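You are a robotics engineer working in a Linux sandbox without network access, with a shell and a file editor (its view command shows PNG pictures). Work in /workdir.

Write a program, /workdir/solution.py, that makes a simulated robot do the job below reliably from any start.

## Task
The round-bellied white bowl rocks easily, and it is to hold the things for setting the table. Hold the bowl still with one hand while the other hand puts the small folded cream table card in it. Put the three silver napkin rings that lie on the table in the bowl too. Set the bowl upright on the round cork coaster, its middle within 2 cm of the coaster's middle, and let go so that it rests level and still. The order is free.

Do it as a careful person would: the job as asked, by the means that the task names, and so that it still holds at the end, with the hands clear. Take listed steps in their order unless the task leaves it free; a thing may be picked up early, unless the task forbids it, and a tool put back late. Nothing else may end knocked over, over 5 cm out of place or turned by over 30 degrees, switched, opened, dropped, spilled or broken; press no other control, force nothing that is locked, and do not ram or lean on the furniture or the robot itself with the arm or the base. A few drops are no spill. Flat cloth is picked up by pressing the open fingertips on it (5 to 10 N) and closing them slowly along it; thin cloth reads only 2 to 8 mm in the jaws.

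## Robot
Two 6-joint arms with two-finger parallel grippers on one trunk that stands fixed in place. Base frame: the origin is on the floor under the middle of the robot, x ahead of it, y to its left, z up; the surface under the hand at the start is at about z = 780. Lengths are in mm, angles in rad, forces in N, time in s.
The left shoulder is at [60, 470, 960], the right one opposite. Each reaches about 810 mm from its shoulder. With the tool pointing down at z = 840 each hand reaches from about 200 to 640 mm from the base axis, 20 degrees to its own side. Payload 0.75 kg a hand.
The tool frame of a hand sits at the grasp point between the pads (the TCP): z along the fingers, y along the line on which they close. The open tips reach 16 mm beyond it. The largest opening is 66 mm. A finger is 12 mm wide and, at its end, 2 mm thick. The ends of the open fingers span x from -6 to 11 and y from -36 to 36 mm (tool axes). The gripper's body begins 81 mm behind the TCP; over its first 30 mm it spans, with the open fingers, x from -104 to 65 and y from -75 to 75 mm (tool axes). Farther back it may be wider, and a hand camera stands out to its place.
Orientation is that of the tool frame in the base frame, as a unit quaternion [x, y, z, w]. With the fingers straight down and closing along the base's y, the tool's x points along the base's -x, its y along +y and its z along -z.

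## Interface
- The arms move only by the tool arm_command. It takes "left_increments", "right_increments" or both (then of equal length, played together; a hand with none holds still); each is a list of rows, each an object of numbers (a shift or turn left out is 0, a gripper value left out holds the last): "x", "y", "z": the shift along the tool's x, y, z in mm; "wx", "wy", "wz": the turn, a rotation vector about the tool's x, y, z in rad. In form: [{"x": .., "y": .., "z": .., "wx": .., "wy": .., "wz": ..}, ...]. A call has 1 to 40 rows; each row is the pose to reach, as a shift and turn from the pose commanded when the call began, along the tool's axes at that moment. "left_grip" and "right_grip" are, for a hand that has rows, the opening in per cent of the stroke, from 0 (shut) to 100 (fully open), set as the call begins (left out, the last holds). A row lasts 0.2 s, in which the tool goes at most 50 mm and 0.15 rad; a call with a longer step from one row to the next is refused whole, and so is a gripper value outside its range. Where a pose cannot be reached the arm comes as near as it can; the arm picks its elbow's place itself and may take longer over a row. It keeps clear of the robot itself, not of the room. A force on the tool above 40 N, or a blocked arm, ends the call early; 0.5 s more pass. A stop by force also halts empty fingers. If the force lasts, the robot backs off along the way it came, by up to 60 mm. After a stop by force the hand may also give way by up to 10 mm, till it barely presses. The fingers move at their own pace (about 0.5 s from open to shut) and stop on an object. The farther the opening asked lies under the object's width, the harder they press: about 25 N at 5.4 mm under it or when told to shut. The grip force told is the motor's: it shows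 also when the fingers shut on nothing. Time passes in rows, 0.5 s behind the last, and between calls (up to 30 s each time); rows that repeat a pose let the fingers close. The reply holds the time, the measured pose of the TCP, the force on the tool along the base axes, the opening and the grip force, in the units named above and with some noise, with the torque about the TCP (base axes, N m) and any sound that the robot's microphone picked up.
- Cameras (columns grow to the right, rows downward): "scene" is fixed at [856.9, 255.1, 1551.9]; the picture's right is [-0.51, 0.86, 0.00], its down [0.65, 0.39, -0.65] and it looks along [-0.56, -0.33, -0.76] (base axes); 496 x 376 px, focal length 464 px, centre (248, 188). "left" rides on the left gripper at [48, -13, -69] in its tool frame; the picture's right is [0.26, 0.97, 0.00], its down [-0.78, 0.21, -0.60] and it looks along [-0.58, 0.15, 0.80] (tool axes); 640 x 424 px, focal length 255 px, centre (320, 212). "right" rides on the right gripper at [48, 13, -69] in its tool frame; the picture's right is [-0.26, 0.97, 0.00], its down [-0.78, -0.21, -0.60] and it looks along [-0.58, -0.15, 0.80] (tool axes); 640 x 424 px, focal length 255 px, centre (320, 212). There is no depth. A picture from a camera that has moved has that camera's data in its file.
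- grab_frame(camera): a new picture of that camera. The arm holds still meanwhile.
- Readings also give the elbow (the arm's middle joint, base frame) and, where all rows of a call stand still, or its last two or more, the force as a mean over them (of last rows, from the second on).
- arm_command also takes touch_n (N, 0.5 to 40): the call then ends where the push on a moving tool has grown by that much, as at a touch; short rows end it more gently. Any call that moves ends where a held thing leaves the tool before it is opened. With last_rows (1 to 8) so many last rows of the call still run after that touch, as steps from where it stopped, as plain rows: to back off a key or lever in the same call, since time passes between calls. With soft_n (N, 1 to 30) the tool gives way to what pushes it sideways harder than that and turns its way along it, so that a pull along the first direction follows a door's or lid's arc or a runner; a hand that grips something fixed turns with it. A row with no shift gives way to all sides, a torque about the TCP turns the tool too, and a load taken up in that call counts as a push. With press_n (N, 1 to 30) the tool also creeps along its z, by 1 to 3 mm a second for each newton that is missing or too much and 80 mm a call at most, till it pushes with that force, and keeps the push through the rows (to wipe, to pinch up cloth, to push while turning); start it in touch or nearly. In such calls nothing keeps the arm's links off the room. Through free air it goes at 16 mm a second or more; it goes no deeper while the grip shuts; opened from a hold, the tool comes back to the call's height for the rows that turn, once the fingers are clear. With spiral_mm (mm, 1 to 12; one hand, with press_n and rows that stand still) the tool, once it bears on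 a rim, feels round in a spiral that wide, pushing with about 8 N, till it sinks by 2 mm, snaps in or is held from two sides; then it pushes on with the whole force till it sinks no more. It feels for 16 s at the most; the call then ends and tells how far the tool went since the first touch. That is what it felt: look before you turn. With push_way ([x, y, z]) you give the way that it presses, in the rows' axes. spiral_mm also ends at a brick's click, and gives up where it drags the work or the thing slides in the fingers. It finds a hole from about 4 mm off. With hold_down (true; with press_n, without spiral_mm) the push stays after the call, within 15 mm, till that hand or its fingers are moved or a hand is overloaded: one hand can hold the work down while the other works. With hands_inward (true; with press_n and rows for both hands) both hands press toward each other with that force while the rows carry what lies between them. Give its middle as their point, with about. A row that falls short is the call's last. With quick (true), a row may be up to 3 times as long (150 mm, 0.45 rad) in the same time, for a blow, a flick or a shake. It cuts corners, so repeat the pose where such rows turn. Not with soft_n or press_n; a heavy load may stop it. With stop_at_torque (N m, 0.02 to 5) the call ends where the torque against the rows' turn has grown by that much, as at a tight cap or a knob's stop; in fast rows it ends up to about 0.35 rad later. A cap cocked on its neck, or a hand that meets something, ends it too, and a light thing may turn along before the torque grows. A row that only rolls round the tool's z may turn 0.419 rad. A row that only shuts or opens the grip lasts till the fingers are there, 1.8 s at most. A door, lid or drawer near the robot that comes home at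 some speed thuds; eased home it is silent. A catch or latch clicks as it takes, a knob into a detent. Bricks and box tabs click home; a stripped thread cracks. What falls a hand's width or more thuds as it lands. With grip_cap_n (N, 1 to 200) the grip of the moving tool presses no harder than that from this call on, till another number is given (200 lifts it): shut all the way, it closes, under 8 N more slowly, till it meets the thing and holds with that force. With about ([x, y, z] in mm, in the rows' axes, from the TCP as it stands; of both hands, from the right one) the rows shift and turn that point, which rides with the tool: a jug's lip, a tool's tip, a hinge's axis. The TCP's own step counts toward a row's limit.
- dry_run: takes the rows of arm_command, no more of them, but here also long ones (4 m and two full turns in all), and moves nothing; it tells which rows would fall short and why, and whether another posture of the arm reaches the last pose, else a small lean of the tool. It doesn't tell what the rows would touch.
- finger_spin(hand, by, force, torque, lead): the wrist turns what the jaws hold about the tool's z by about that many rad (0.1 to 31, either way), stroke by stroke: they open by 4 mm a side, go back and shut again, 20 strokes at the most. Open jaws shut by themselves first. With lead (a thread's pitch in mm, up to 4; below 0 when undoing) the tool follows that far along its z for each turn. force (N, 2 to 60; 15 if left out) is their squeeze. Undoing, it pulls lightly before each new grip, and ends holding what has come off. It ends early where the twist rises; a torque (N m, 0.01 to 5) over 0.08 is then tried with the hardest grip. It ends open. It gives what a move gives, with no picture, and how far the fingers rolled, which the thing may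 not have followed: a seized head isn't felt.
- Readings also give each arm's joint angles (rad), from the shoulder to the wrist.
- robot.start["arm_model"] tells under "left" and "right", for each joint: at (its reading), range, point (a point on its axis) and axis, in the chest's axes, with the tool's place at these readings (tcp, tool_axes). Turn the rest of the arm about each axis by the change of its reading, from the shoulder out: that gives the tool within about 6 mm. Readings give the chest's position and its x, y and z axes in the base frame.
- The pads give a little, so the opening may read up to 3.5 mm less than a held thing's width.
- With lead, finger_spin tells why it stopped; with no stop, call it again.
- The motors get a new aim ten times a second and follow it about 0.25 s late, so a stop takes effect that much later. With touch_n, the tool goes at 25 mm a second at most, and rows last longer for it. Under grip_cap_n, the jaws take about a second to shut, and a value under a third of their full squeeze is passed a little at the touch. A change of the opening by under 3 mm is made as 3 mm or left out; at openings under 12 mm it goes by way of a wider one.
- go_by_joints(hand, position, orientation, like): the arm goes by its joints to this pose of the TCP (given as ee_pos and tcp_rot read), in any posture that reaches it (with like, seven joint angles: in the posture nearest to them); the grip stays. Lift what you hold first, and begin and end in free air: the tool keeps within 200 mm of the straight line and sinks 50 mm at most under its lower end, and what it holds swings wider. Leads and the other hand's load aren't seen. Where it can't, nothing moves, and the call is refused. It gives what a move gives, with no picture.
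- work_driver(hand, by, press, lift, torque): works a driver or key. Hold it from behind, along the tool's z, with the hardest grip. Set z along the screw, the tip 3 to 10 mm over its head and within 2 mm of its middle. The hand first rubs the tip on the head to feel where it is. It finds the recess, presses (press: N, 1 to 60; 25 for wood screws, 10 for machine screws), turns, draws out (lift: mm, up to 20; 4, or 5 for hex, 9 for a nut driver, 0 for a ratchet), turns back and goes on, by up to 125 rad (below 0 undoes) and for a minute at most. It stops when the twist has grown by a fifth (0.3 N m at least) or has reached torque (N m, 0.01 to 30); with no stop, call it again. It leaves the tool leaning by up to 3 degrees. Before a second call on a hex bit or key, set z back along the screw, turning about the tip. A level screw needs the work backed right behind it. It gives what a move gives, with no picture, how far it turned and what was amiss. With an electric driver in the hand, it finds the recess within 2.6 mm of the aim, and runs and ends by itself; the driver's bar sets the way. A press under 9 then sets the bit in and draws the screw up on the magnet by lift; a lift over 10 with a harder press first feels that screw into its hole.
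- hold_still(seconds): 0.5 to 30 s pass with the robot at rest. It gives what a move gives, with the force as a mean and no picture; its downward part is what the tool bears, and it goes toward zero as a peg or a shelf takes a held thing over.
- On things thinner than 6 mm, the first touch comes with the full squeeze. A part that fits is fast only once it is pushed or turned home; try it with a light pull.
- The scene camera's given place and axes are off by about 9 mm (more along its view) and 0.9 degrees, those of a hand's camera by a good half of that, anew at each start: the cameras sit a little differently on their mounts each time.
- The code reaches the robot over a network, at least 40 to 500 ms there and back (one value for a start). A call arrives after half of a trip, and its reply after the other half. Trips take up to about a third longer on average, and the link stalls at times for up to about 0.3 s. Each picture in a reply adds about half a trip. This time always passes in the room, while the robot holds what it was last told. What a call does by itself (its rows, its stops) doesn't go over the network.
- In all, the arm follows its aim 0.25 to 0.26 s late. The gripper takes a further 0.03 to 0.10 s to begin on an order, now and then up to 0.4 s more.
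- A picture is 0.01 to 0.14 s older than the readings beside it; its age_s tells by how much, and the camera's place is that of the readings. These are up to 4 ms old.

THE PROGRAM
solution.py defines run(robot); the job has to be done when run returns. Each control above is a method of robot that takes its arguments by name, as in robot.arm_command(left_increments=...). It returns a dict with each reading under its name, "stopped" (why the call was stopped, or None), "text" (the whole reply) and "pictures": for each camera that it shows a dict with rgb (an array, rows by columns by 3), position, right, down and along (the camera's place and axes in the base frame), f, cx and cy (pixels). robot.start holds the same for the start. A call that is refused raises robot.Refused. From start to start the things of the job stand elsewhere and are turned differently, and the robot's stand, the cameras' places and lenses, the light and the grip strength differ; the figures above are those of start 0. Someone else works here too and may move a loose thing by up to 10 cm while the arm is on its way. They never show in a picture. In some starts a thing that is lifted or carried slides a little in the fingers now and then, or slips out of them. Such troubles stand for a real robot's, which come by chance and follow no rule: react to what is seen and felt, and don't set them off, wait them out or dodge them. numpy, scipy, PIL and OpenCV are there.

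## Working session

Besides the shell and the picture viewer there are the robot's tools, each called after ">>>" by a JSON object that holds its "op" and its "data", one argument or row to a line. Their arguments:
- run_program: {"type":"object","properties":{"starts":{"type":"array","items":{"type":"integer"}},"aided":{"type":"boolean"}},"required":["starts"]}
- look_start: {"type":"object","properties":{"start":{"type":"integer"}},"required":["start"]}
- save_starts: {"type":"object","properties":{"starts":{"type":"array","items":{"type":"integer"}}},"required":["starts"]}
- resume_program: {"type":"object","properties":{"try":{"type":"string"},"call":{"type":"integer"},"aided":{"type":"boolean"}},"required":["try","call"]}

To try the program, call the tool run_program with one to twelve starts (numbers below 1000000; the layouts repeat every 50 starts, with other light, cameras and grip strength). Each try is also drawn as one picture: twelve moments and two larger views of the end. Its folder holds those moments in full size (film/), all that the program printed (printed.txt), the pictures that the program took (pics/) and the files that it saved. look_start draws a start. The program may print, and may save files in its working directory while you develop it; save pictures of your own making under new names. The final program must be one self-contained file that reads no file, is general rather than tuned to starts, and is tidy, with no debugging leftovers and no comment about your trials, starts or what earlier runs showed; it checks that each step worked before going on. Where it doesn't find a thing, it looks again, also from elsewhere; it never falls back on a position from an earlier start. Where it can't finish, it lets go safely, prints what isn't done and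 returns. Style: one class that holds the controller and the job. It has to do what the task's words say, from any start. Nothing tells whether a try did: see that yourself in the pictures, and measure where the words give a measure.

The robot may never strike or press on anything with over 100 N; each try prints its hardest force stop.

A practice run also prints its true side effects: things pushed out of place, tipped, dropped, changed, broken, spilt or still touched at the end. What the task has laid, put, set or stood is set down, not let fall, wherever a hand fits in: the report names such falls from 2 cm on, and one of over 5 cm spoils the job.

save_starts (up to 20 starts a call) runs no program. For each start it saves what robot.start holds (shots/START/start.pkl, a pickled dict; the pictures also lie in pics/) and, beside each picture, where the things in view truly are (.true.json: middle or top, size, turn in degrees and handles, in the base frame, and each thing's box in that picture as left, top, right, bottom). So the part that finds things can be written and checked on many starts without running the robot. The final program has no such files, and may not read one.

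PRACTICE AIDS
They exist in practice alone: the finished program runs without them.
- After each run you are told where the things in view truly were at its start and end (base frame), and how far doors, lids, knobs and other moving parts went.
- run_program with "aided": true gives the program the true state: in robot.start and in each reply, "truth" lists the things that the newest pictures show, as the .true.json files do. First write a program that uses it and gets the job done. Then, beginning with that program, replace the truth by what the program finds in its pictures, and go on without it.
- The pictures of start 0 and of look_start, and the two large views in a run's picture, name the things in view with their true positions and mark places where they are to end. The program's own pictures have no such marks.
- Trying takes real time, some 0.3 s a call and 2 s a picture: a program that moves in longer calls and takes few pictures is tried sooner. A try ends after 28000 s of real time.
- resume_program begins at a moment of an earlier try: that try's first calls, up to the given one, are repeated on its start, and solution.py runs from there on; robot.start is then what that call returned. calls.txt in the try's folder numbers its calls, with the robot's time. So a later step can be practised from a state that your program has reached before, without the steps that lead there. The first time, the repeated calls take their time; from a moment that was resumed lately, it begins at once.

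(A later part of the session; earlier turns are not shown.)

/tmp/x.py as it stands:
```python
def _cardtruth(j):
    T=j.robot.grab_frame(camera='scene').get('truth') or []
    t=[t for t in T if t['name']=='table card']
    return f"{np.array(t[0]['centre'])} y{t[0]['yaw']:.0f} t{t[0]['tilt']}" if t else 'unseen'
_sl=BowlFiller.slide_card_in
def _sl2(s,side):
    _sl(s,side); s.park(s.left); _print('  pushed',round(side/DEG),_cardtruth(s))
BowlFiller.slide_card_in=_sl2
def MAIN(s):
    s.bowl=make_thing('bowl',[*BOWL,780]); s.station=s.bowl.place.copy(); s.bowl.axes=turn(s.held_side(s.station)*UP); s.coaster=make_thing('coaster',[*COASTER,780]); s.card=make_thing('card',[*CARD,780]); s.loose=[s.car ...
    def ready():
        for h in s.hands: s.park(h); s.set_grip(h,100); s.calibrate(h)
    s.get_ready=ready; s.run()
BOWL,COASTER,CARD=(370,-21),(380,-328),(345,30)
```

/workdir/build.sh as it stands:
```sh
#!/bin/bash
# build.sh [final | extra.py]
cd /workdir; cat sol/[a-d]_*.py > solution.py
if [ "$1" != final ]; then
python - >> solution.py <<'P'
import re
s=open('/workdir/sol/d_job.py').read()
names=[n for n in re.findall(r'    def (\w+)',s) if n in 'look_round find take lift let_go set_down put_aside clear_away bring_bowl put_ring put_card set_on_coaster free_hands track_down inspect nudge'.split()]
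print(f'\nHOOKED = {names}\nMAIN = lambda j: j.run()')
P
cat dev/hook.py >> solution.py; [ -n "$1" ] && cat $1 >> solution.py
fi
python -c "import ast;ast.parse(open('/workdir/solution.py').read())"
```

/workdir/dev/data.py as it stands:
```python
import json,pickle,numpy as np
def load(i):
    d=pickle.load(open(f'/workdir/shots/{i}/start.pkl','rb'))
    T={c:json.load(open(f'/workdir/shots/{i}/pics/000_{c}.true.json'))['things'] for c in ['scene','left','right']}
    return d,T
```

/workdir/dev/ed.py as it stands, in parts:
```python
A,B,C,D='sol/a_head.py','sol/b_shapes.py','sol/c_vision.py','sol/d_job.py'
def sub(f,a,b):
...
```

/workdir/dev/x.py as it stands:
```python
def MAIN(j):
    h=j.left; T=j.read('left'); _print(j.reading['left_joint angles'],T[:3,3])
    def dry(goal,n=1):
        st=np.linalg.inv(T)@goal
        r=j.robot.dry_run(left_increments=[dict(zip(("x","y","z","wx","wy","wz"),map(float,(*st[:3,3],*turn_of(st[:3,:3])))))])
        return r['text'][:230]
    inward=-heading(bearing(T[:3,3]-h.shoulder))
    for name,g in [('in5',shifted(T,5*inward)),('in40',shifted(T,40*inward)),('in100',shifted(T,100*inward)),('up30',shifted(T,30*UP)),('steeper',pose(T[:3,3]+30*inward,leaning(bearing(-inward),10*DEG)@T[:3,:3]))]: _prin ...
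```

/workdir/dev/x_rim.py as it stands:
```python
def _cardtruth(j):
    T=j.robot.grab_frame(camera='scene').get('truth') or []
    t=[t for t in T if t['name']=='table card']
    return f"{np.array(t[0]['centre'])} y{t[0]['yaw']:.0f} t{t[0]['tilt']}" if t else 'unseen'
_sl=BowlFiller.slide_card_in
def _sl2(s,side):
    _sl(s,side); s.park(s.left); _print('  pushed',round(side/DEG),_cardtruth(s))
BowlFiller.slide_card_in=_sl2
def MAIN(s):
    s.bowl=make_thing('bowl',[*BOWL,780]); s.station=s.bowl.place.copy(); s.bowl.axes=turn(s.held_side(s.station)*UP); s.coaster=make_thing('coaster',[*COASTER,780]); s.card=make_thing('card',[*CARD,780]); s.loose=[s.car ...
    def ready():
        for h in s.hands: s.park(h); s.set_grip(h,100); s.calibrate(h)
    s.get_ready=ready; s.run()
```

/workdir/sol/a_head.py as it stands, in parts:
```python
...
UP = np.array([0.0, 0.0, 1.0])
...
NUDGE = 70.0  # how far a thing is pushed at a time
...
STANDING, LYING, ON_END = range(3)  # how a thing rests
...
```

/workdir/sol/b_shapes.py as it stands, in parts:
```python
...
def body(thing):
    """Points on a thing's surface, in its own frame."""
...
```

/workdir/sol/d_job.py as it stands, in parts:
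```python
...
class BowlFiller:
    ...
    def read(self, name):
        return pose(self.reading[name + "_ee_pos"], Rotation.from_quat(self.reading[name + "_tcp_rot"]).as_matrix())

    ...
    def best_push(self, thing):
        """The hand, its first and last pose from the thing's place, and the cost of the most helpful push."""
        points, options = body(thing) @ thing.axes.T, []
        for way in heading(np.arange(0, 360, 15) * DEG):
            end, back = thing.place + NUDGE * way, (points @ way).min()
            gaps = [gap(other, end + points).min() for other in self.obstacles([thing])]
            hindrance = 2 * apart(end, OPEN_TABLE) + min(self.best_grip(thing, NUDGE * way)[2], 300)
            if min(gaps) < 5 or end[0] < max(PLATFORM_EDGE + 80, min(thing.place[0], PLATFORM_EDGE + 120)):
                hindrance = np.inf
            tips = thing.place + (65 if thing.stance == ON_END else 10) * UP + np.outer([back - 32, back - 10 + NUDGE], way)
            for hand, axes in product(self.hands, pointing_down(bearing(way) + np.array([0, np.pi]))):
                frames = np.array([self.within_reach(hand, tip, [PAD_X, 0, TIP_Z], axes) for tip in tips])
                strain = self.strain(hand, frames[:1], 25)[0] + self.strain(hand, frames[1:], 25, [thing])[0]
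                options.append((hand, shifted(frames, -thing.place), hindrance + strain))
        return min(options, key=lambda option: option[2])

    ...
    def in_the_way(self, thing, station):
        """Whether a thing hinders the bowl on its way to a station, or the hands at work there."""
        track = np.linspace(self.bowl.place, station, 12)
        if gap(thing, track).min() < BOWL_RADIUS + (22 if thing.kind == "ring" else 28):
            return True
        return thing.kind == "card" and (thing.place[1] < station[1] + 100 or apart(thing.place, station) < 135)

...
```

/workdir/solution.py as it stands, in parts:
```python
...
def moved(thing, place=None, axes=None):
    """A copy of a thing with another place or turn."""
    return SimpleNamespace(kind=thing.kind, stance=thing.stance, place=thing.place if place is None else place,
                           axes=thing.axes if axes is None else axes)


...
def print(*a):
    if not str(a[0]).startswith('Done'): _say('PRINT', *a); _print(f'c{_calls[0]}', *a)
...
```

```bash
cd /workdir && python - <<'P'
p='sol/d_job.py'
s=open(p).read()
old="""            tips = thing.place + (65 if thing.stance == ON_END else 10) * UP + np.outer([back - 32, back - 10 + NUDGE], way)
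"""
new="""            tips = thing.place + height * UP + np.outer([back - 32, back - 10 + NUDGE], way)
"""
assert old in s
s=s.replace(old,new)
old="""        points, options = body(thing) @ thing.axes.T, []
        for way in"""
new="""        points, options = body(thing) @ thing.axes.T, []
        height = 65 if thing.stance == ON_END else 10  # high enough to tip it over, or too low for that
        for way in"""
assert old in s
s=s.replace(old,new)
open(p,'w').write(s)
P
awk 'length>120' sol/*.py
(cat dev/x_rim.py; echo "BOWL,COASTER,CARD=(358,-38),(503,-388),(378,49)") > /tmp/x.py; ./build.sh /tmp/x.py; ls runs | tail -20; sed -n 120,140p runs/054_start161/calls.txt
```

```text
050_start120
050_start152
050_start153
050_start154
050_start155
050_start156
050_start161
050_start163
051_start158
052_start158
053_start158
054_start121
054_start152
054_start153
054_start154
054_start155
054_start156
054_start161
054_start163
055_start158
120 210.9 s arm_command
121 211.3 s grab_frame
122 213.2 s arm_command
123 214.6 s arm_command
124 218.9 s arm_command
125 219.2 s grab_frame
126 222.3 s arm_command
127 224.5 s arm_command
128 224.9 s grab_frame
129 227.1 s arm_command
130 229.6 s arm_command
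131 229.9 s grab_frame
132 233.6 s arm_command
133 236.0 s arm_command
134 236.4 s grab_frame
135 239.1 s arm_command
136 239.4 s grab_frame
137 244.2 s arm_command
138 247.2 s arm_command
139 247.6 s grab_frame
140 252.1 s arm_command
```

>>> {"op": "resume_program", "data": {
  "try": "054_start161",
  "call": 130,
  "aided": true
}}

```text
start 161: the program ran to its end; ended at 464 s after 124 calls; force stops 0; side effects: none; picture: runs/056_start161/film.png
truly, at the start (base frame, mm): cereal bowl middle [412.0, -107.0, 814.0], turned -13.0 degrees; table card middle [300.0, 64.0, 808.0], turned -144.0 degrees; bowl top [412.0, -107.0, 788.0], turned -13.0 degrees; napkin ring middle [563.0, 4.0, 794.0], turned -35.0 degrees; napkin ring middle [291.0, 236.0, 794.0], turned 160.0 degrees; napkin ring middle [458.0, 212.0, 794.0], turned 45.0 degrees; coaster top [503.0, -388.0, 786.0], turned -97.0 degrees; coaster middle [503.0, -388.0, 783.0], turned -97.0 degrees; thin coverless book middle [743.0, -139.0, 865.0], turned 0.0 degrees; glue-stained coverless book middle [741.0, -110.0, 860.0], turned 0.0 degrees; tall coverless book middle [743.0, -78.0, 864.0], turned 0.0 degrees; dark carved bookend middle [739.0, 124.0, 878.0], turned -180.0 degrees
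truly, at the end (base frame, mm): cereal bowl middle [503.0, -390.0, 820.0], turned -45.0 degrees; table card middle [491.0, -388.0, 844.0], turned 79.0 degrees; bowl top [503.0, -390.0, 794.0], turned -45.0 degrees; napkin ring middle [529.0, -368.0, 822.0], turned -105.0 degrees; napkin ring middle [524.0, -419.0, 821.0], turned -171.0 degrees; napkin ring middle [486.0, -388.0, 815.0], turned 68.0 degrees; coaster top [503.0, -386.0, 786.0], turned -97.0 degrees; coaster middle [503.0, -386.0, 783.0], turned -97.0 degrees
truly, parts that move: lighter gas slider slides from 0 (shut) to 12 (open) mm: 0 at the start, 0 to 0 on the way, 0 at the end
```

```bash
cd /workdir && cat runs/056_start161/printed.txt; tail -40 runs/056_start161/trace.txt
```

```text
 411.4 c 94     seek bowl 40 none
 411.4 c 95       cmd l 5 [425.  96. 918.] o 0.5 F [-7. 15.  0.]
 413.9 c 96     seek #23 bowl 40 q0.56 s0.14 [364. -36. 781.] d [3. 2. 1.] tilt [-0.  0.] 0.1s
 413.9 c 97       cmd l 10 [341.  34. 923.] o 0.5 F [-4. 17.  1.]
 417.4 c 98     seek #24 bowl 40 q0.95 s0.32 [360. -33. 780.] d [-1.  5.  0.] tilt [ 1. -1.] 0.1s
 417.4 c 99       cmd l 7 [339.  -6. 890.] o 0.5 F [-5. 20.  3.]
 420.3 c100       cmd l 4 [341. -16. 866.] o 0.5 F [-5. 18.  4.]
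 421.9 c101       cmd l 2 [341. -19. 867.] o 0.5 F [-4. 14.  5.]
 423.3 c102   TRUE before card bowl [356. -40. 814.] tilt 0 card[  2.  -7. 851.]t107 ring[-26.  22. 816.]t35 ring[ 24.  25. 814.]t41 ring[ -1. -19. 810.]t26
 423.3 c102 let_go left
 423.3 c103       cmd l 5 [341. -20. 867.] o 23.5 F [-0.  2.  0.]
 426.3 c104       cmd l 9 [257.  -8. 919.] o 23.5 F [  2. -21.  -5.]
 429.0 c105   TRUE after bowl [356. -40. 814.] tilt 0 card[ -0. -14. 841.]t88 ring[-26.  22. 816.]t35 ring[ 24.  25. 814.]t41 ring[ -1. -19. 810.]t26
 429.0 c106       cmd l 5 [257.  -8. 919.] o 65.5 F [-0.  5.  0.]
 432.4 c107     seek #27 bowl 25 q0.88 s1.00 [361. -28. 778.] d [-1.  2. -2.] tilt [-0. -0.] 0.0s
 432.4 c107      card_offset [-26.  -3.   0.]
 432.4 c107      shows_card True
 432.4 c107 set_on_coaster
 432.4 c108       cmd l 15 [288. 424. 993.] o 65.5 F [-13.   1.  -7.]
 436.9 c108 lift right
 436.9 c109       cmd r 7 [ 384. -106.  870.] o 9.7 F [  2.   1. -14.]
 439.2 c110       cmd r 14 [ 510. -400.  895.] o 9.7 F [-17.   1.  -4.]
 442.9 c111     seek #28 coaster 35 q0.82 s0.46 [ 508. -392.  780.] d [-4. -5.  0.] tilt [ 0. -1.] 0.1s
 442.9 c112       cmd r 2 [ 507. -421.  895.] o 9.2 F [-14.   2.  -4.]
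 444.8 c113     seek #29 coaster 15 q1.00 s0.38 [ 511. -392.  782.] d [ 1. -0.  2.] tilt [ 0. -0.] 0.0s
 444.8 c113 set_down right
 444.8 c114       cmd r 3 [ 506. -458.  895.] o 9.2 F [-8.  2. -4.]
 446.8 c115       cmd r 4 [ 508. -459.  873.] o 9.2 F [ 2. -1.  2.]
 448.4 c116       cmd r 7 [ 508. -463.  847.] o 9.0 F [-7. -2.  7.]
 450.7 c117       cmd r 2 [ 508. -462.  845.] o 9.0 F [-0. -3.  9.]
 451.9 c118   TRUE before bowl bowl [ 507. -391.  822.] tilt 4 card[ -2. -12. 849.]t90 ring[-26.  21. 821.]t32 ring[ 25.  25. 823.]t43 ring[ -0. -19. 819.]t23
 451.9 c118 let_go right
 451.9 c119       cmd r 5 [ 507. -460.  842.] o 27.8 F [ 3. -2.  6.]
 454.3 c120       cmd r 9 [ 502. -481.  930.] o 28.1 F [ 1.  1. -9.]
 457.0 c121   TRUE after bowl [ 503. -390.  820.] tilt 0 card[ -1. -12. 844.]t92 ring[-24.  24. 822.]t39 ring[ 27.  24. 821.]t44 ring[ -0. -17. 815.]t21
 457.0 c121 inspect
 457.0 c122       cmd r 10 [ 423. -478.  936.] o 66.0 F [13. -4. -3.]
 460.3 c123     seek #32 bowl 40 q1.03 s0.82 [ 519. -405.  788.] d [  7. -13.   2.] tilt [1. 3.] 0.1s
 460.3 c123      coaster_under [ 508. -398.  780.] [ 510. -402.  786.]
 460.3 c124       cmd r 9 [ 287. -425. 1006.] o 66.0 F [ 3. -1. -8.]
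```

View /workdir/runs/056_start161/film.png

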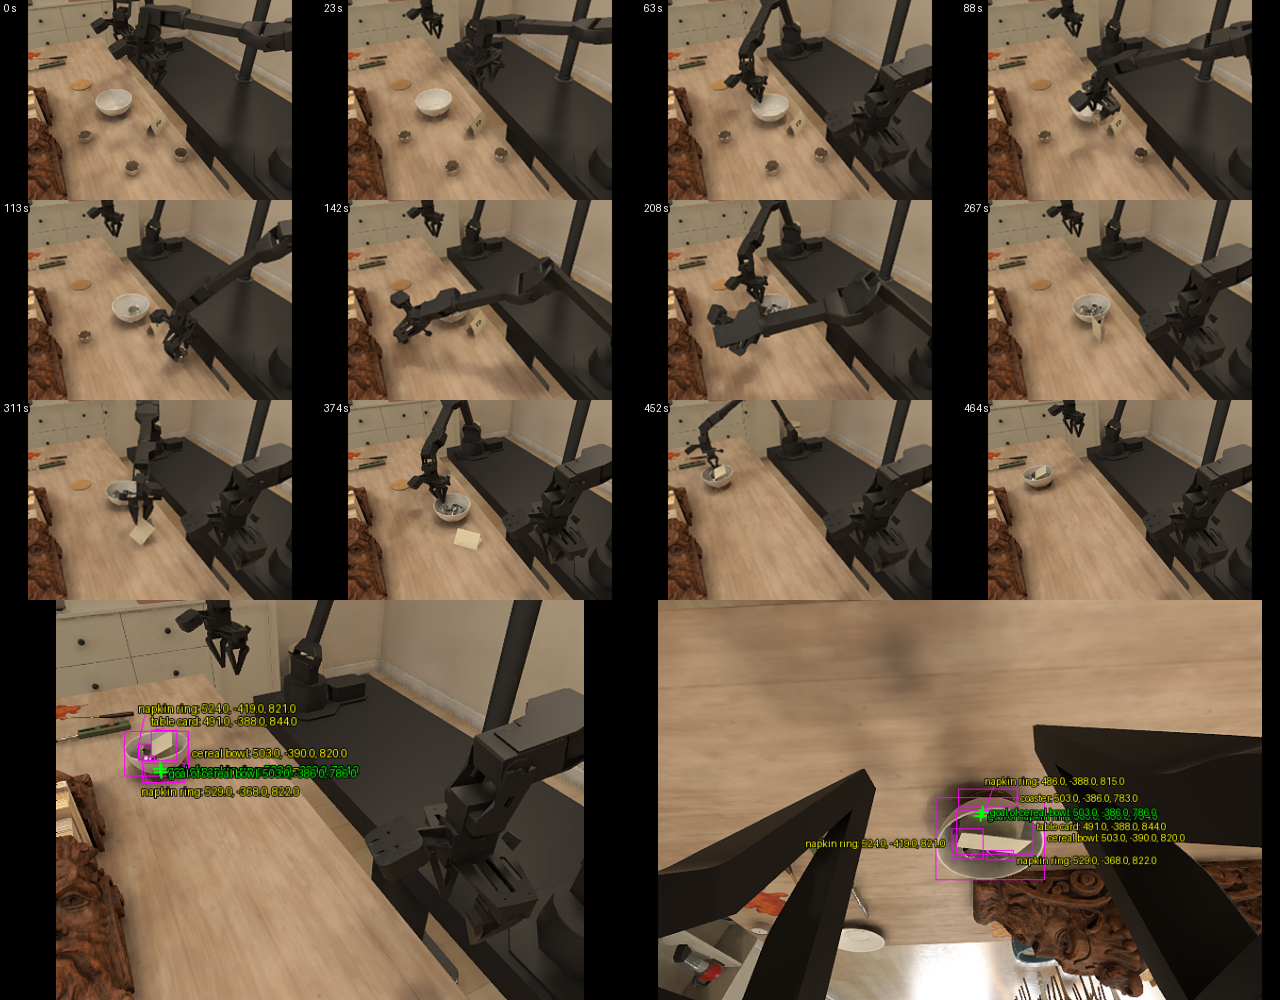

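```bash
cd /workdir; (cat dev/x_rim.py; echo "BOWL,COASTER,CARD=(368,-20),(481,-371),(377,61)") > /tmp/x.py; ./build.sh /tmp/x.py; grep -n "cmd\|TRUE" runs/056_start161/trace.txt | head -0; grep -v "cmd " runs/056_start161/trace.txt | head -60
```

```text
 235.5 c  3 calibrate True
 241.3 c  6 calibrate True
 241.3 c  6 track_down bowl[358. -38.]
 241.3 c  6 find bowl[358. -38.]
 241.3 c  6 look_round bowl[358. -38.]
 245.2 c  8     seek #2 bowl 135 q1.00 s0.90 [352. -24. 784.] d [-6. 14.  4.] tilt [-3. -1.] 0.9s
 245.2 c  8     seek #2 card 45 q0.38 s0.73 [384.  82. 799.] d [ 6. 33. 19.] tilt [1. 0.] 0.2s
 245.2 c  8 track_down coaster[ 503. -388.]
 245.2 c  8 find coaster[ 503. -388.]
 245.2 c  8 look_round coaster[ 503. -388.]
 249.8 c 10     seek #3 coaster 135 q1.00 s1.00 [ 512. -388.  781.] d [9. 0. 1.] tilt [0. 0.] 0.5s
 249.8 c 10 track_down card[378.  49.]
 249.8 c 10 look_round bowl[358. -37.]
 253.8 c 12     seek #4 bowl 135 q0.99 s0.92 [358. -35. 780.] d [-0.  2. -0.] tilt [-1. -0.] 0.8s
 253.8 c 12     seek #4 card 45 q0.47 s0.46 [361.  90. 790.] d [-17.  41.  10.] tilt [-1. -1.] 0.2s
 253.8 c 12      card_offset None
 253.8 c 12      shows_card False
 253.8 c 12      card_offset None
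 253.8 c 12 find card[378.  49.]
 253.8 c 12 look_round card[378.  49.]
 261.8 c 15     seek #5 card 135 q0.29 s0.83 [396.  68. 790.] d [18. 19. 10.] tilt [-0. -0.] 0.3s
 261.8 c 15     seek #5 cardL 135 q0.29 s0.73 [389.  60. 790.] d [11. 11. 10.] tilt [-1.  1.] 0.4s
 261.8 c 15     seek #5 cardLL 135 q0.72 s1.00 [374.  92. 780.] d [-4. 43. -0.] tilt [-1. -2.] 0.5s
 261.8 c 15 bring_bowl
 261.8 c 15 take bowl[359. -38.]
 271.1 c 19     seek #6 bowl 35 q1.00 s0.47 [367. -35. 780.] d [9. 2. 0.] tilt [-0.  1.] 0.1s
 273.8 c 21     seek #7 bowl 15 q1.00 s0.36 [366. -36. 780.] d [ 1.  0. -0.] tilt [0. 0.] 0.0s
 279.6 c 24 lift right
 281.9 c 25 set_down right
 289.3 c 30   TRUE before bowl bowl [ 356. -157.  814.] tilt 0 ring[-26.  20. 816.]t34 ring[ 24.  24. 815.]t39 ring[ -0. -20. 811.]t28
 289.3 c 30 let_go right
 294.5 c 33   TRUE after bowl [ 356. -157.  814.] tilt 0 ring[-26.  21. 816.]t34 ring[ 25.  23. 815.]t39 ring[ -0. -20. 811.]t27
 294.5 c 33 nudge card[381.  89.]
 298.8 c 35     seek #10 cardLL 35 q0.82 s0.42 [378.  83. 778.] d [-3. -6. -2.] tilt [ 1. -0.] 0.1s
 313.0 c 41 track_down card[376. 148.]
 313.0 c 41 find card[376. 148.]
 313.0 c 41 look_round card[376. 148.]
 319.5 c 44     seek #11 card 135 q0.61 s1.00 [340.  87. 779.] d [-36. -61.  -1.] tilt [ 4. -0.] 0.5s
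 319.5 c 44     seek #11 cardL 135 q0.92 s1.00 [342. 100. 783.] d [-34. -48.   3.] tilt [-1.  1.] 0.8s
 319.5 c 44     seek #11 cardLL 135 q0.40 s1.00 [333. 119. 780.] d [-43. -29.   0.] tilt [0. 1.] 0.8s
 319.5 c 44 clear_away card[339.  95.]
 319.5 c 44 take card[339.  95.]
 326.1 c 47     seek #12 cardL 35 q0.88 s0.93 [340. 101. 773.] d [ 1.  6. -7.] tilt [1. 1.] 0.1s
 328.6 c 49     seek #13 cardL 15 q0.86 s0.86 [340. 106. 780.] d [ 1.  3. -0.] tilt [0. 0.] 0.0s
 334.9 c 51 lift left
 336.6 c 52 put_aside left
 336.6 c 52 set_down left
 343.4 c 55 let_go left
 348.7 c 57 bring_bowl
 348.7 c 57 take bowl[ 358. -158.]
 355.4 c 61     seek #14 bowl 35 q1.03 s0.44 [ 361. -153.  784.] d [3. 5. 4.] tilt [-1.  0.] 0.1s
 358.1 c 63     seek #15 bowl 15 q1.00 s0.39 [ 361. -156.  779.] d [ 1. -0. -1.] tilt [0. 0.] 0.0s
 363.8 c 66 lift right
 365.9 c 67 set_down right
 373.5 c 72   TRUE before bowl bowl [357. -39. 814.] tilt 0 ring[-26.  21. 816.]t34 ring[ 25.  24. 815.]t40 ring[ -0. -20. 811.]t27
 373.5 c 72 let_go right
 378.7 c 75   TRUE after bowl [357. -39. 814.] tilt 0 ring[-26.  21. 816.]t34 ring[ 25.  24. 814.]t40 ring[ -0. -20. 811.]t27
 378.7 c 75 put_card card[365. 130.]
 378.7 c 75 take bowl[358. -38.]
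 382.0 c 78     seek #18 bowl 35 q1.00 s0.46 [358. -37. 782.] d [0. 1. 2.] tilt [-1. -1.] 0.1s
```

>>> {"op": "resume_program", "data": {
  "try": "054_start153",
  "call": 147,
  "aided": true
}}

```text
start 153: the program ran to its end; ended at 376 s after 77 calls; force stops 0; side effects: none; picture: runs/057_start153/film.png
truly, at the start (base frame, mm): cereal bowl middle [486.0, -186.0, 814.0], turned -152.0 degrees; table card middle [459.0, 96.0, 808.0], turned -175.0 degrees; bowl top [486.0, -186.0, 788.0], turned -152.0 degrees; napkin ring middle [468.0, -9.0, 794.0], turned -174.0 degrees; napkin ring middle [414.0, 189.0, 794.0], turned -52.0 degrees; napkin ring middle [556.0, 191.0, 794.0], turned -167.0 degrees; coaster top [481.0, -371.0, 786.0], turned 84.0 degrees; coaster middle [481.0, -371.0, 783.0], turned 84.0 degrees
truly, at the end (base frame, mm): cereal bowl middle [488.0, -368.0, 820.0], turned -151.0 degrees; table card middle [518.0, -338.0, 863.0], turned 153.0 degrees; bowl top [488.0, -368.0, 794.0], turned -151.0 degrees; napkin ring middle [517.0, -388.0, 828.0], turned -120.0 degrees; napkin ring middle [476.0, -372.0, 809.0], turned 2.0 degrees; napkin ring middle [507.0, -339.0, 826.0], turned 98.0 degrees; coaster top [481.0, -370.0, 786.0], turned 84.0 degrees; coaster middle [481.0, -370.0, 783.0], turned 84.0 degrees; medium white pumpkin middle [645.0, 365.0, 833.0], turned -172.0 degrees; shed antler middle [591.0, 662.0, 861.0], turned 84.0 degrees
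truly, parts that move: lighter gas slider slides from 0 (shut) to 12 (open) mm: 0 at the start, 0 to 0 on the way, 0 at the end
c21 Mishap: the bowl is not where it was.
  pushed 67 [392.  25. 857.] y159 t102
c45 Mishap: the card had come to rest on the rim.
```

```bash
cd /workdir; grep -v "cmd " runs/057_start153/trace.txt | head -70
```

```text
 251.7 c  3 calibrate True
 256.9 c  6 calibrate True
 256.9 c  6 track_down bowl[368. -20.]
 256.9 c  6 find bowl[368. -20.]
 256.9 c  6 look_round bowl[368. -20.]
 260.5 c  8     seek #2 bowl 135 q0.83 s1.00 [379. -28. 780.] d [11. -8.  0.] tilt [3. 2.] 1.0s
 260.5 c  8     seek #2 card 45 q0.42 s1.00 [387.  73. 786.] d [10. 12.  6.] tilt [ 0. -0.] 0.2s
 260.5 c  8 track_down coaster[ 481. -371.]
 260.5 c  8 find coaster[ 481. -371.]
 260.5 c  8 look_round coaster[ 481. -371.]
 264.8 c 10     seek #3 coaster 135 q0.98 s1.00 [ 470. -374.  776.] d [-11.  -3.  -4.] tilt [ 0. -3.] 0.6s
 264.8 c 10 track_down card[377.  61.]
 264.8 c 10 look_round bowl[369. -16.]
 268.5 c 12     seek #4 bowl 135 q0.80 s0.99 [379. -15. 785.] d [10.  1.  5.] tilt [0. 3.] 1.0s
 268.5 c 12     seek #4 card 45 q0.50 s1.00 [405.  57. 797.] d [28. -4. 17.] tilt [-2. -2.] 0.2s
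 268.5 c 12      card_offset [17. 37.  0.]
 268.5 c 12      shows_card False
 268.5 c 12      card_offset [17. 37.  0.]
 268.5 c 12 take bowl[369. -14.]
 273.6 c 15     seek #5 bowl 35 q0.62 s0.47 [363. -18. 777.] d [-6. -4. -3.] tilt [ 0. -0.] 0.1s
 276.0 c 17     seek #6 bowl 15 q0.73 s0.33 [363. -18. 780.] d [0. 0. 0.] tilt [-0.  0.] 0.0s
 284.2 c 21     seek #7 bowl 40 q0.28 s0.62 [338. -17. 788.] d [-25.   1.   8.] tilt [2. 1.] 0.1s
 284.2 c 21 PRINT Mishap: the bowl is not where it was.
 284.2 c 21 free_hands
 284.2 c 22   TRUE before bowl bowl [367. -13. 814.] tilt 0 card[-46.  39. 859.]t112 ring[ 26.  24. 822.]t25 ring[  1. -13. 803.]t3 ring[-24.  26. 820.]t28
 284.2 c 22 let_go right
 289.4 c 25   TRUE after bowl [367. -12. 814.] tilt 0 card[-45.  39. 859.]t112 ring[ 27.  24. 822.]t25 ring[  2. -13. 803.]t3 ring[-24.  26. 820.]t28
 289.4 c 25 track_down bowl[363. -18.]
 289.4 c 25 find bowl[363. -18.]
 289.4 c 25 look_round bowl[363. -18.]
 296.3 c 28     seek #10 bowl 135 q0.81 s0.96 [369. -12. 783.] d [6. 5. 3.] tilt [0. 0.] 0.9s
 296.3 c 28     seek card 45 none
 296.3 c 28 track_down card[369. -14.]
 296.3 c 28 look_round bowl[367. -12.]
 298.6 c 30     seek #11 bowl 135 q0.81 s0.99 [367. -12. 780.] d [-0.  0.  0.] tilt [-0. -0.] 1.0s
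 298.6 c 30     seek card 45 none
 298.6 c 30      card_offset [15. 36.  0.]
 298.6 c 30      shows_card False
 298.6 c 30      card_offset [15. 36.  0.]
 298.6 c 30 take bowl[368. -12.]
 303.5 c 33     seek #12 bowl 35 q0.70 s0.46 [362. -15. 777.] d [-7. -3. -3.] tilt [-0. -0.] 0.1s
 305.8 c 35     seek #13 bowl 15 q0.69 s0.33 [362. -15. 780.] d [-1.  1.  0.] tilt [-0.  0.] 0.0s
 314.0 c 39     seek #14 bowl 40 q0.39 s0.47 [364.  -6. 793.] d [ 2.  9. 13.] tilt [ 3. -1.] 0.1s
 327.7 c 45 PRINT Mishap: the card had come to rest on the rim.
 327.7 c 45 free_hands
 327.7 c 46   TRUE before bowl bowl [367. -10. 814.] tilt 0 card[-24.  36. 857.]t102 ring[ 26.  24. 822.]t24 ring[  1. -13. 803.]t3 ring[-24.  25. 820.]t28
 327.7 c 46 let_go right
 332.8 c 49   TRUE after bowl [367. -10. 814.] tilt 0 card[-24.  36. 857.]t102 ring[ 26.  24. 822.]t24 ring[  1. -13. 803.]t4 ring[-24.  25. 820.]t28
 332.8 c 49 track_down bowl[367.   0.]
 332.8 c 49 find bowl[367.   0.]
 332.8 c 49 look_round bowl[367.   0.]
 335.5 c 51     seek #18 bowl 135 q0.89 s1.00 [369. -11. 782.] d [  2. -11.   2.] tilt [0. 1.] 1.0s
 335.5 c 51     seek card 45 none
 335.5 c 51 track_down card[368. -12.]
 335.5 c 51 look_round bowl[367. -11.]
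 338.0 c 53     seek #19 bowl 135 q0.89 s0.99 [366. -11. 781.] d [-0. -0.  1.] tilt [ 0. -0.] 1.0s
 338.0 c 53     seek card 45 none
 338.0 c 53      card_offset [18. 29.  0.]
 338.0 c 53      shows_card True
 338.0 c 53 set_on_coaster
 338.0 c 53 take bowl[367. -10.]
 342.9 c 56     seek #20 bowl 35 q0.79 s0.46 [356. -17. 783.] d [-11.  -7.   3.] tilt [ 2. -3.] 0.1s
 345.3 c 58     seek #21 bowl 15 q0.75 s0.33 [363. -14. 778.] d [-2. -1. -2.] tilt [-0.  0.] 0.0s
 350.4 c 61 lift right
 355.8 c 64     seek #22 coaster 35 q0.90 s0.44 [ 476. -370.  778.] d [-4.  4. -2.] tilt [-0.  0.] 0.1s
 357.3 c 66     seek #23 coaster 15 q0.94 s0.33 [ 475. -370.  778.] d [-1. -0. -2.] tilt [-0. -0.] 0.0s
 357.3 c 66 set_down right
 363.6 c 71   TRUE before bowl bowl [ 488. -370.  822.] tilt 3 card[-21.  35. 867.]t99 ring[ 26.  23. 828.]t23 ring[  0. -12. 811.]t5 ring[-24.  25. 829.]t31
 363.6 c 71 let_go right
 368.3 c 74   TRUE after bowl [ 488. -368.  820.] tilt 0 card[-22.  36. 863.]t102 ring[ 26.  23. 828.]t24 ring[  1. -13. 809.]t4 ring[-24.  25. 826.]t28
```

View /workdir/runs/057_start153/film.png

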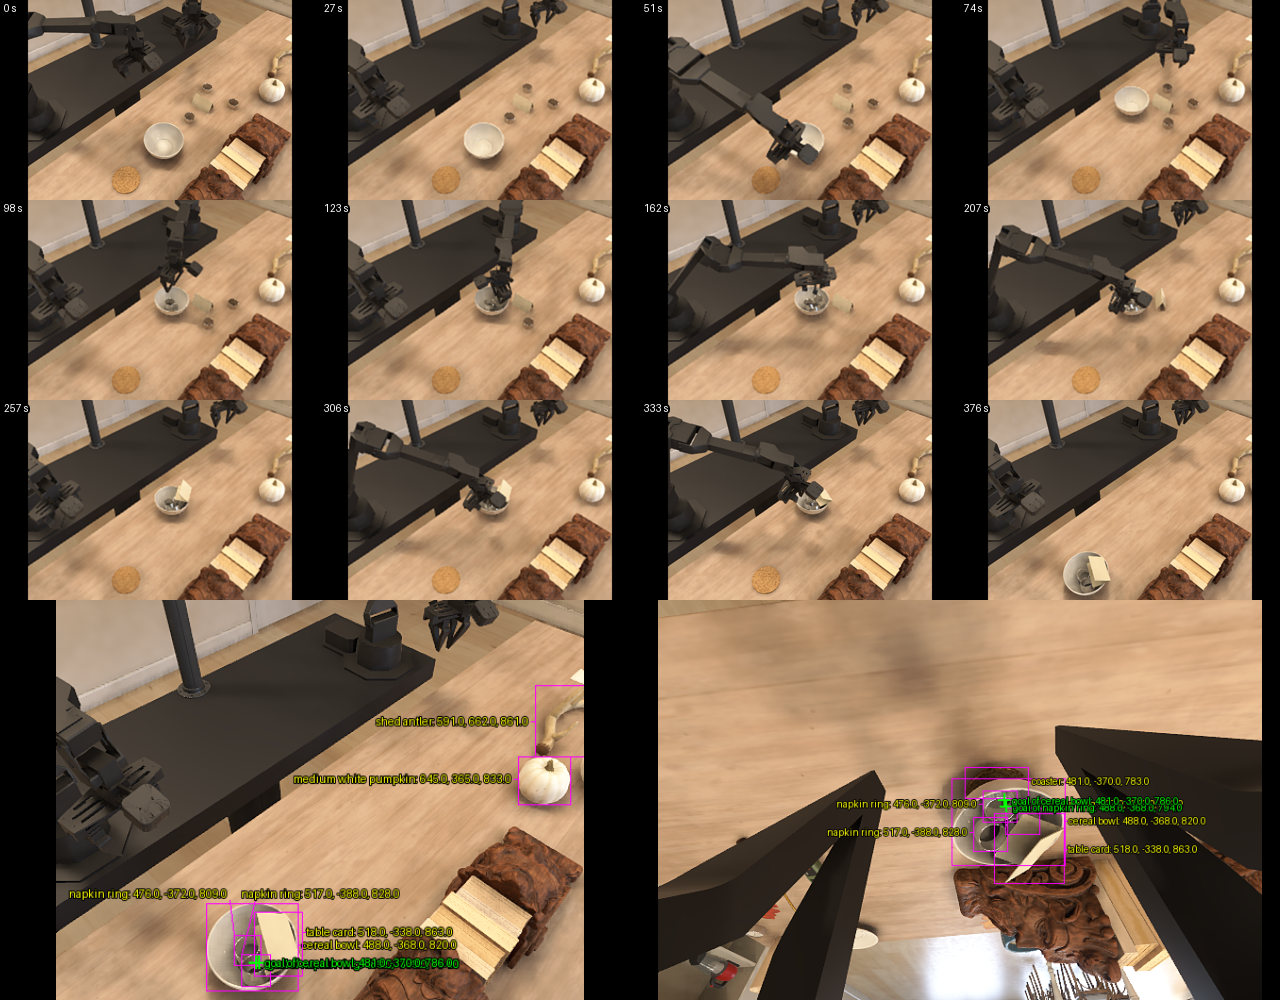

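```bash
cd /workdir; ./build.sh final; rm -rf sol_v6; cp -r sol sol_v6; md5sum solution.py; wc solution.py; awk 'length>120' solution.py; python -m pyflakes solution.py 2>&1 | head; python - <<'P'
import re,ast
s=open('/workdir/solution.py').read()
t=ast.parse(s)
names=set()
for n in ast.walk(t):
    if isinstance(n,ast.FunctionDef): names.add(n.name)
for n in t.body:
    if isinstance(n,ast.Assign):
        for x in ast.walk(n.targets[0]):
            if isinstance(x,ast.Name): names.add(x.id)
print([n for n in names if len(re.findall(r'\b'+n+r'\b',s))<2])
print(re.findall(r'.*(?:open\(|truth|pickle|start \d|trial|sleep).*',s))
P
grep -n "pictures ----\|^# ----" solution.py; sed -n 255,268p solution.py; sed -n 152,162p solution.py
```

```text
b2a4fb5fd01ae00eb7114eae1608258f  solution.py
 1314  8361 68287 solution.py
python3.13: No module named pyflakes
['__init__']
['            trial = moved(thing, places[i], frames[i, :3, :3])', '            if min(near) > 35 and not self.in_the_way(trial, self.station):']
67:# ---------------------------------------------------------------- geometry
160:# ---------------------------------------------------------------- shapes
262:# ---------------------------------------------------------------- pictures
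532:# ---------------------------------------------------------------- the robot and the job
        return pose(0.15 * fold + 0.85 * edge - 20 * heading(yaw), axes), dislike
    if thing.kind == "card":  # squarely across the fold, or the wedge slips out
        yaws = np.array([0, np.pi])
        return pose((CARD_HEIGHT - 12) * UP - 20 * heading(yaws), pointing_down(yaws) @ pitched(20 * DEG)), 0 * yaws
    yaw, pitch, side = grid(range(0, 360, 15), range(0, 46, 5), (-8, 0, 8)).T * DEG
    axes = pointing_down(yaw) @ turn(np.c_[side, -pitch, 0 * yaw])
    return pose(21 * UP - axes @ [PAD_X, 0, TIP_Z - 7], axes), (0.2 * pitch + abs(side)) / DEG
# ---------------------------------------------------------------- pictures

def make_view(picture):
    """A picture's camera with three channels: brightness, red over blue, and green tinge."""
    rgb = np.asarray(picture["rgb"], np.float32)
    red, green, blue = np.log(cv2.GaussianBlur(rgb, (0, 0), 0.7) + 10).transpose(2, 0, 1)
    tinge = cv2.GaussianBlur(green - 0.6 * red - 0.4 * blue, (0, 0), 1.0)

def circle(radius, height, count=72):
    """Points and tangents of a level circle."""
    angles = np.arange(count) * 2 * np.pi / count
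    cos, sin, zero = np.cos(angles), np.sin(angles), np.zeros(count)
    return np.c_[radius * cos, radius * sin, zero + height], np.c_[-sin, cos, zero]


# ---------------------------------------------------------------- shapes

def make_thing(kind, place, yaw=0.0, stance=STANDING):
```

```bash
cd /workdir && timeout 500 python dev/mock.py "range(6)" 2>&1 | tail -12
```

```text
0 [360. -20.] cL40> bR3 rL0 rL6 rL7 bR4 cL0 | 90 6 clear_aw 585 0.48 put_asid
1 [360. -40.] bR4 rL2 rL0 rL21 bR4 cL9 | 79 24 set_on_c 589 0.62 inspect
2 [360. -20.] bR1 rL0 rL1 rL5 bR4 cL9 | 76 26 put_ring 585 0.64 put_ring
3 [360. -20.] rR14> bR1 rR0 rL1 rL5 bR4 cL35 | 88 23 put_asid 586 0.47 put_asid
4 [360. -20.] bR2 rL0 rL0 rL11 bR4 cL8 | 78 16 set_on_c 571 0.38 put_ring
5 [360. -20.] cL3> bR0 rL0 rL6 rR8 bR4 cL0 | 89 24 put_ring 586 0.41 put_ring
```

```bash
cd /workdir && python - <<'P'
p='sol/c_vision.py'
s=open(p).read()
s="\n\n"+s
s=s.replace('''"""A picture's camera with three channels: brightness, red over blue, and green tinge."""''','''"""A picture's camera with its channels: brightness, red over blue, green tinge and whether red is unclipped."""''')
open(p,'w').write(s)
p='sol/d_job.py'
s=open(p).read()
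s=s.replace("trial = moved(thing","there = moved(thing").replace("self.in_the_way(trial,","self.in_the_way(there,")
open(p,'w').write(s)
P
awk 'length>120' sol/*.py; ./build.sh final; rm -rf sol_v6; cp -r sol sol_v6; md5sum solution.py; sed -n 258,270p solution.py
```

```text
56755a7910a29c718ea8e95885f0db25  solution.py
        return pose((CARD_HEIGHT - 12) * UP - 20 * heading(yaws), pointing_down(yaws) @ pitched(20 * DEG)), 0 * yaws
    yaw, pitch, side = grid(range(0, 360, 15), range(0, 46, 5), (-8, 0, 8)).T * DEG
    axes = pointing_down(yaw) @ turn(np.c_[side, -pitch, 0 * yaw])
    return pose(21 * UP - axes @ [PAD_X, 0, TIP_Z - 7], axes), (0.2 * pitch + abs(side)) / DEG


# ---------------------------------------------------------------- pictures

def make_view(picture):
    """A picture's camera with its channels: brightness, red over blue, green tinge and whether red is unclipped."""
    rgb = np.asarray(picture["rgb"], np.float32)
    red, green, blue = np.log(cv2.GaussianBlur(rgb, (0, 0), 0.7) + 10).transpose(2, 0, 1)
    tinge = cv2.GaussianBlur(green - 0.6 * red - 0.4 * blue, (0, 0), 1.0)
```

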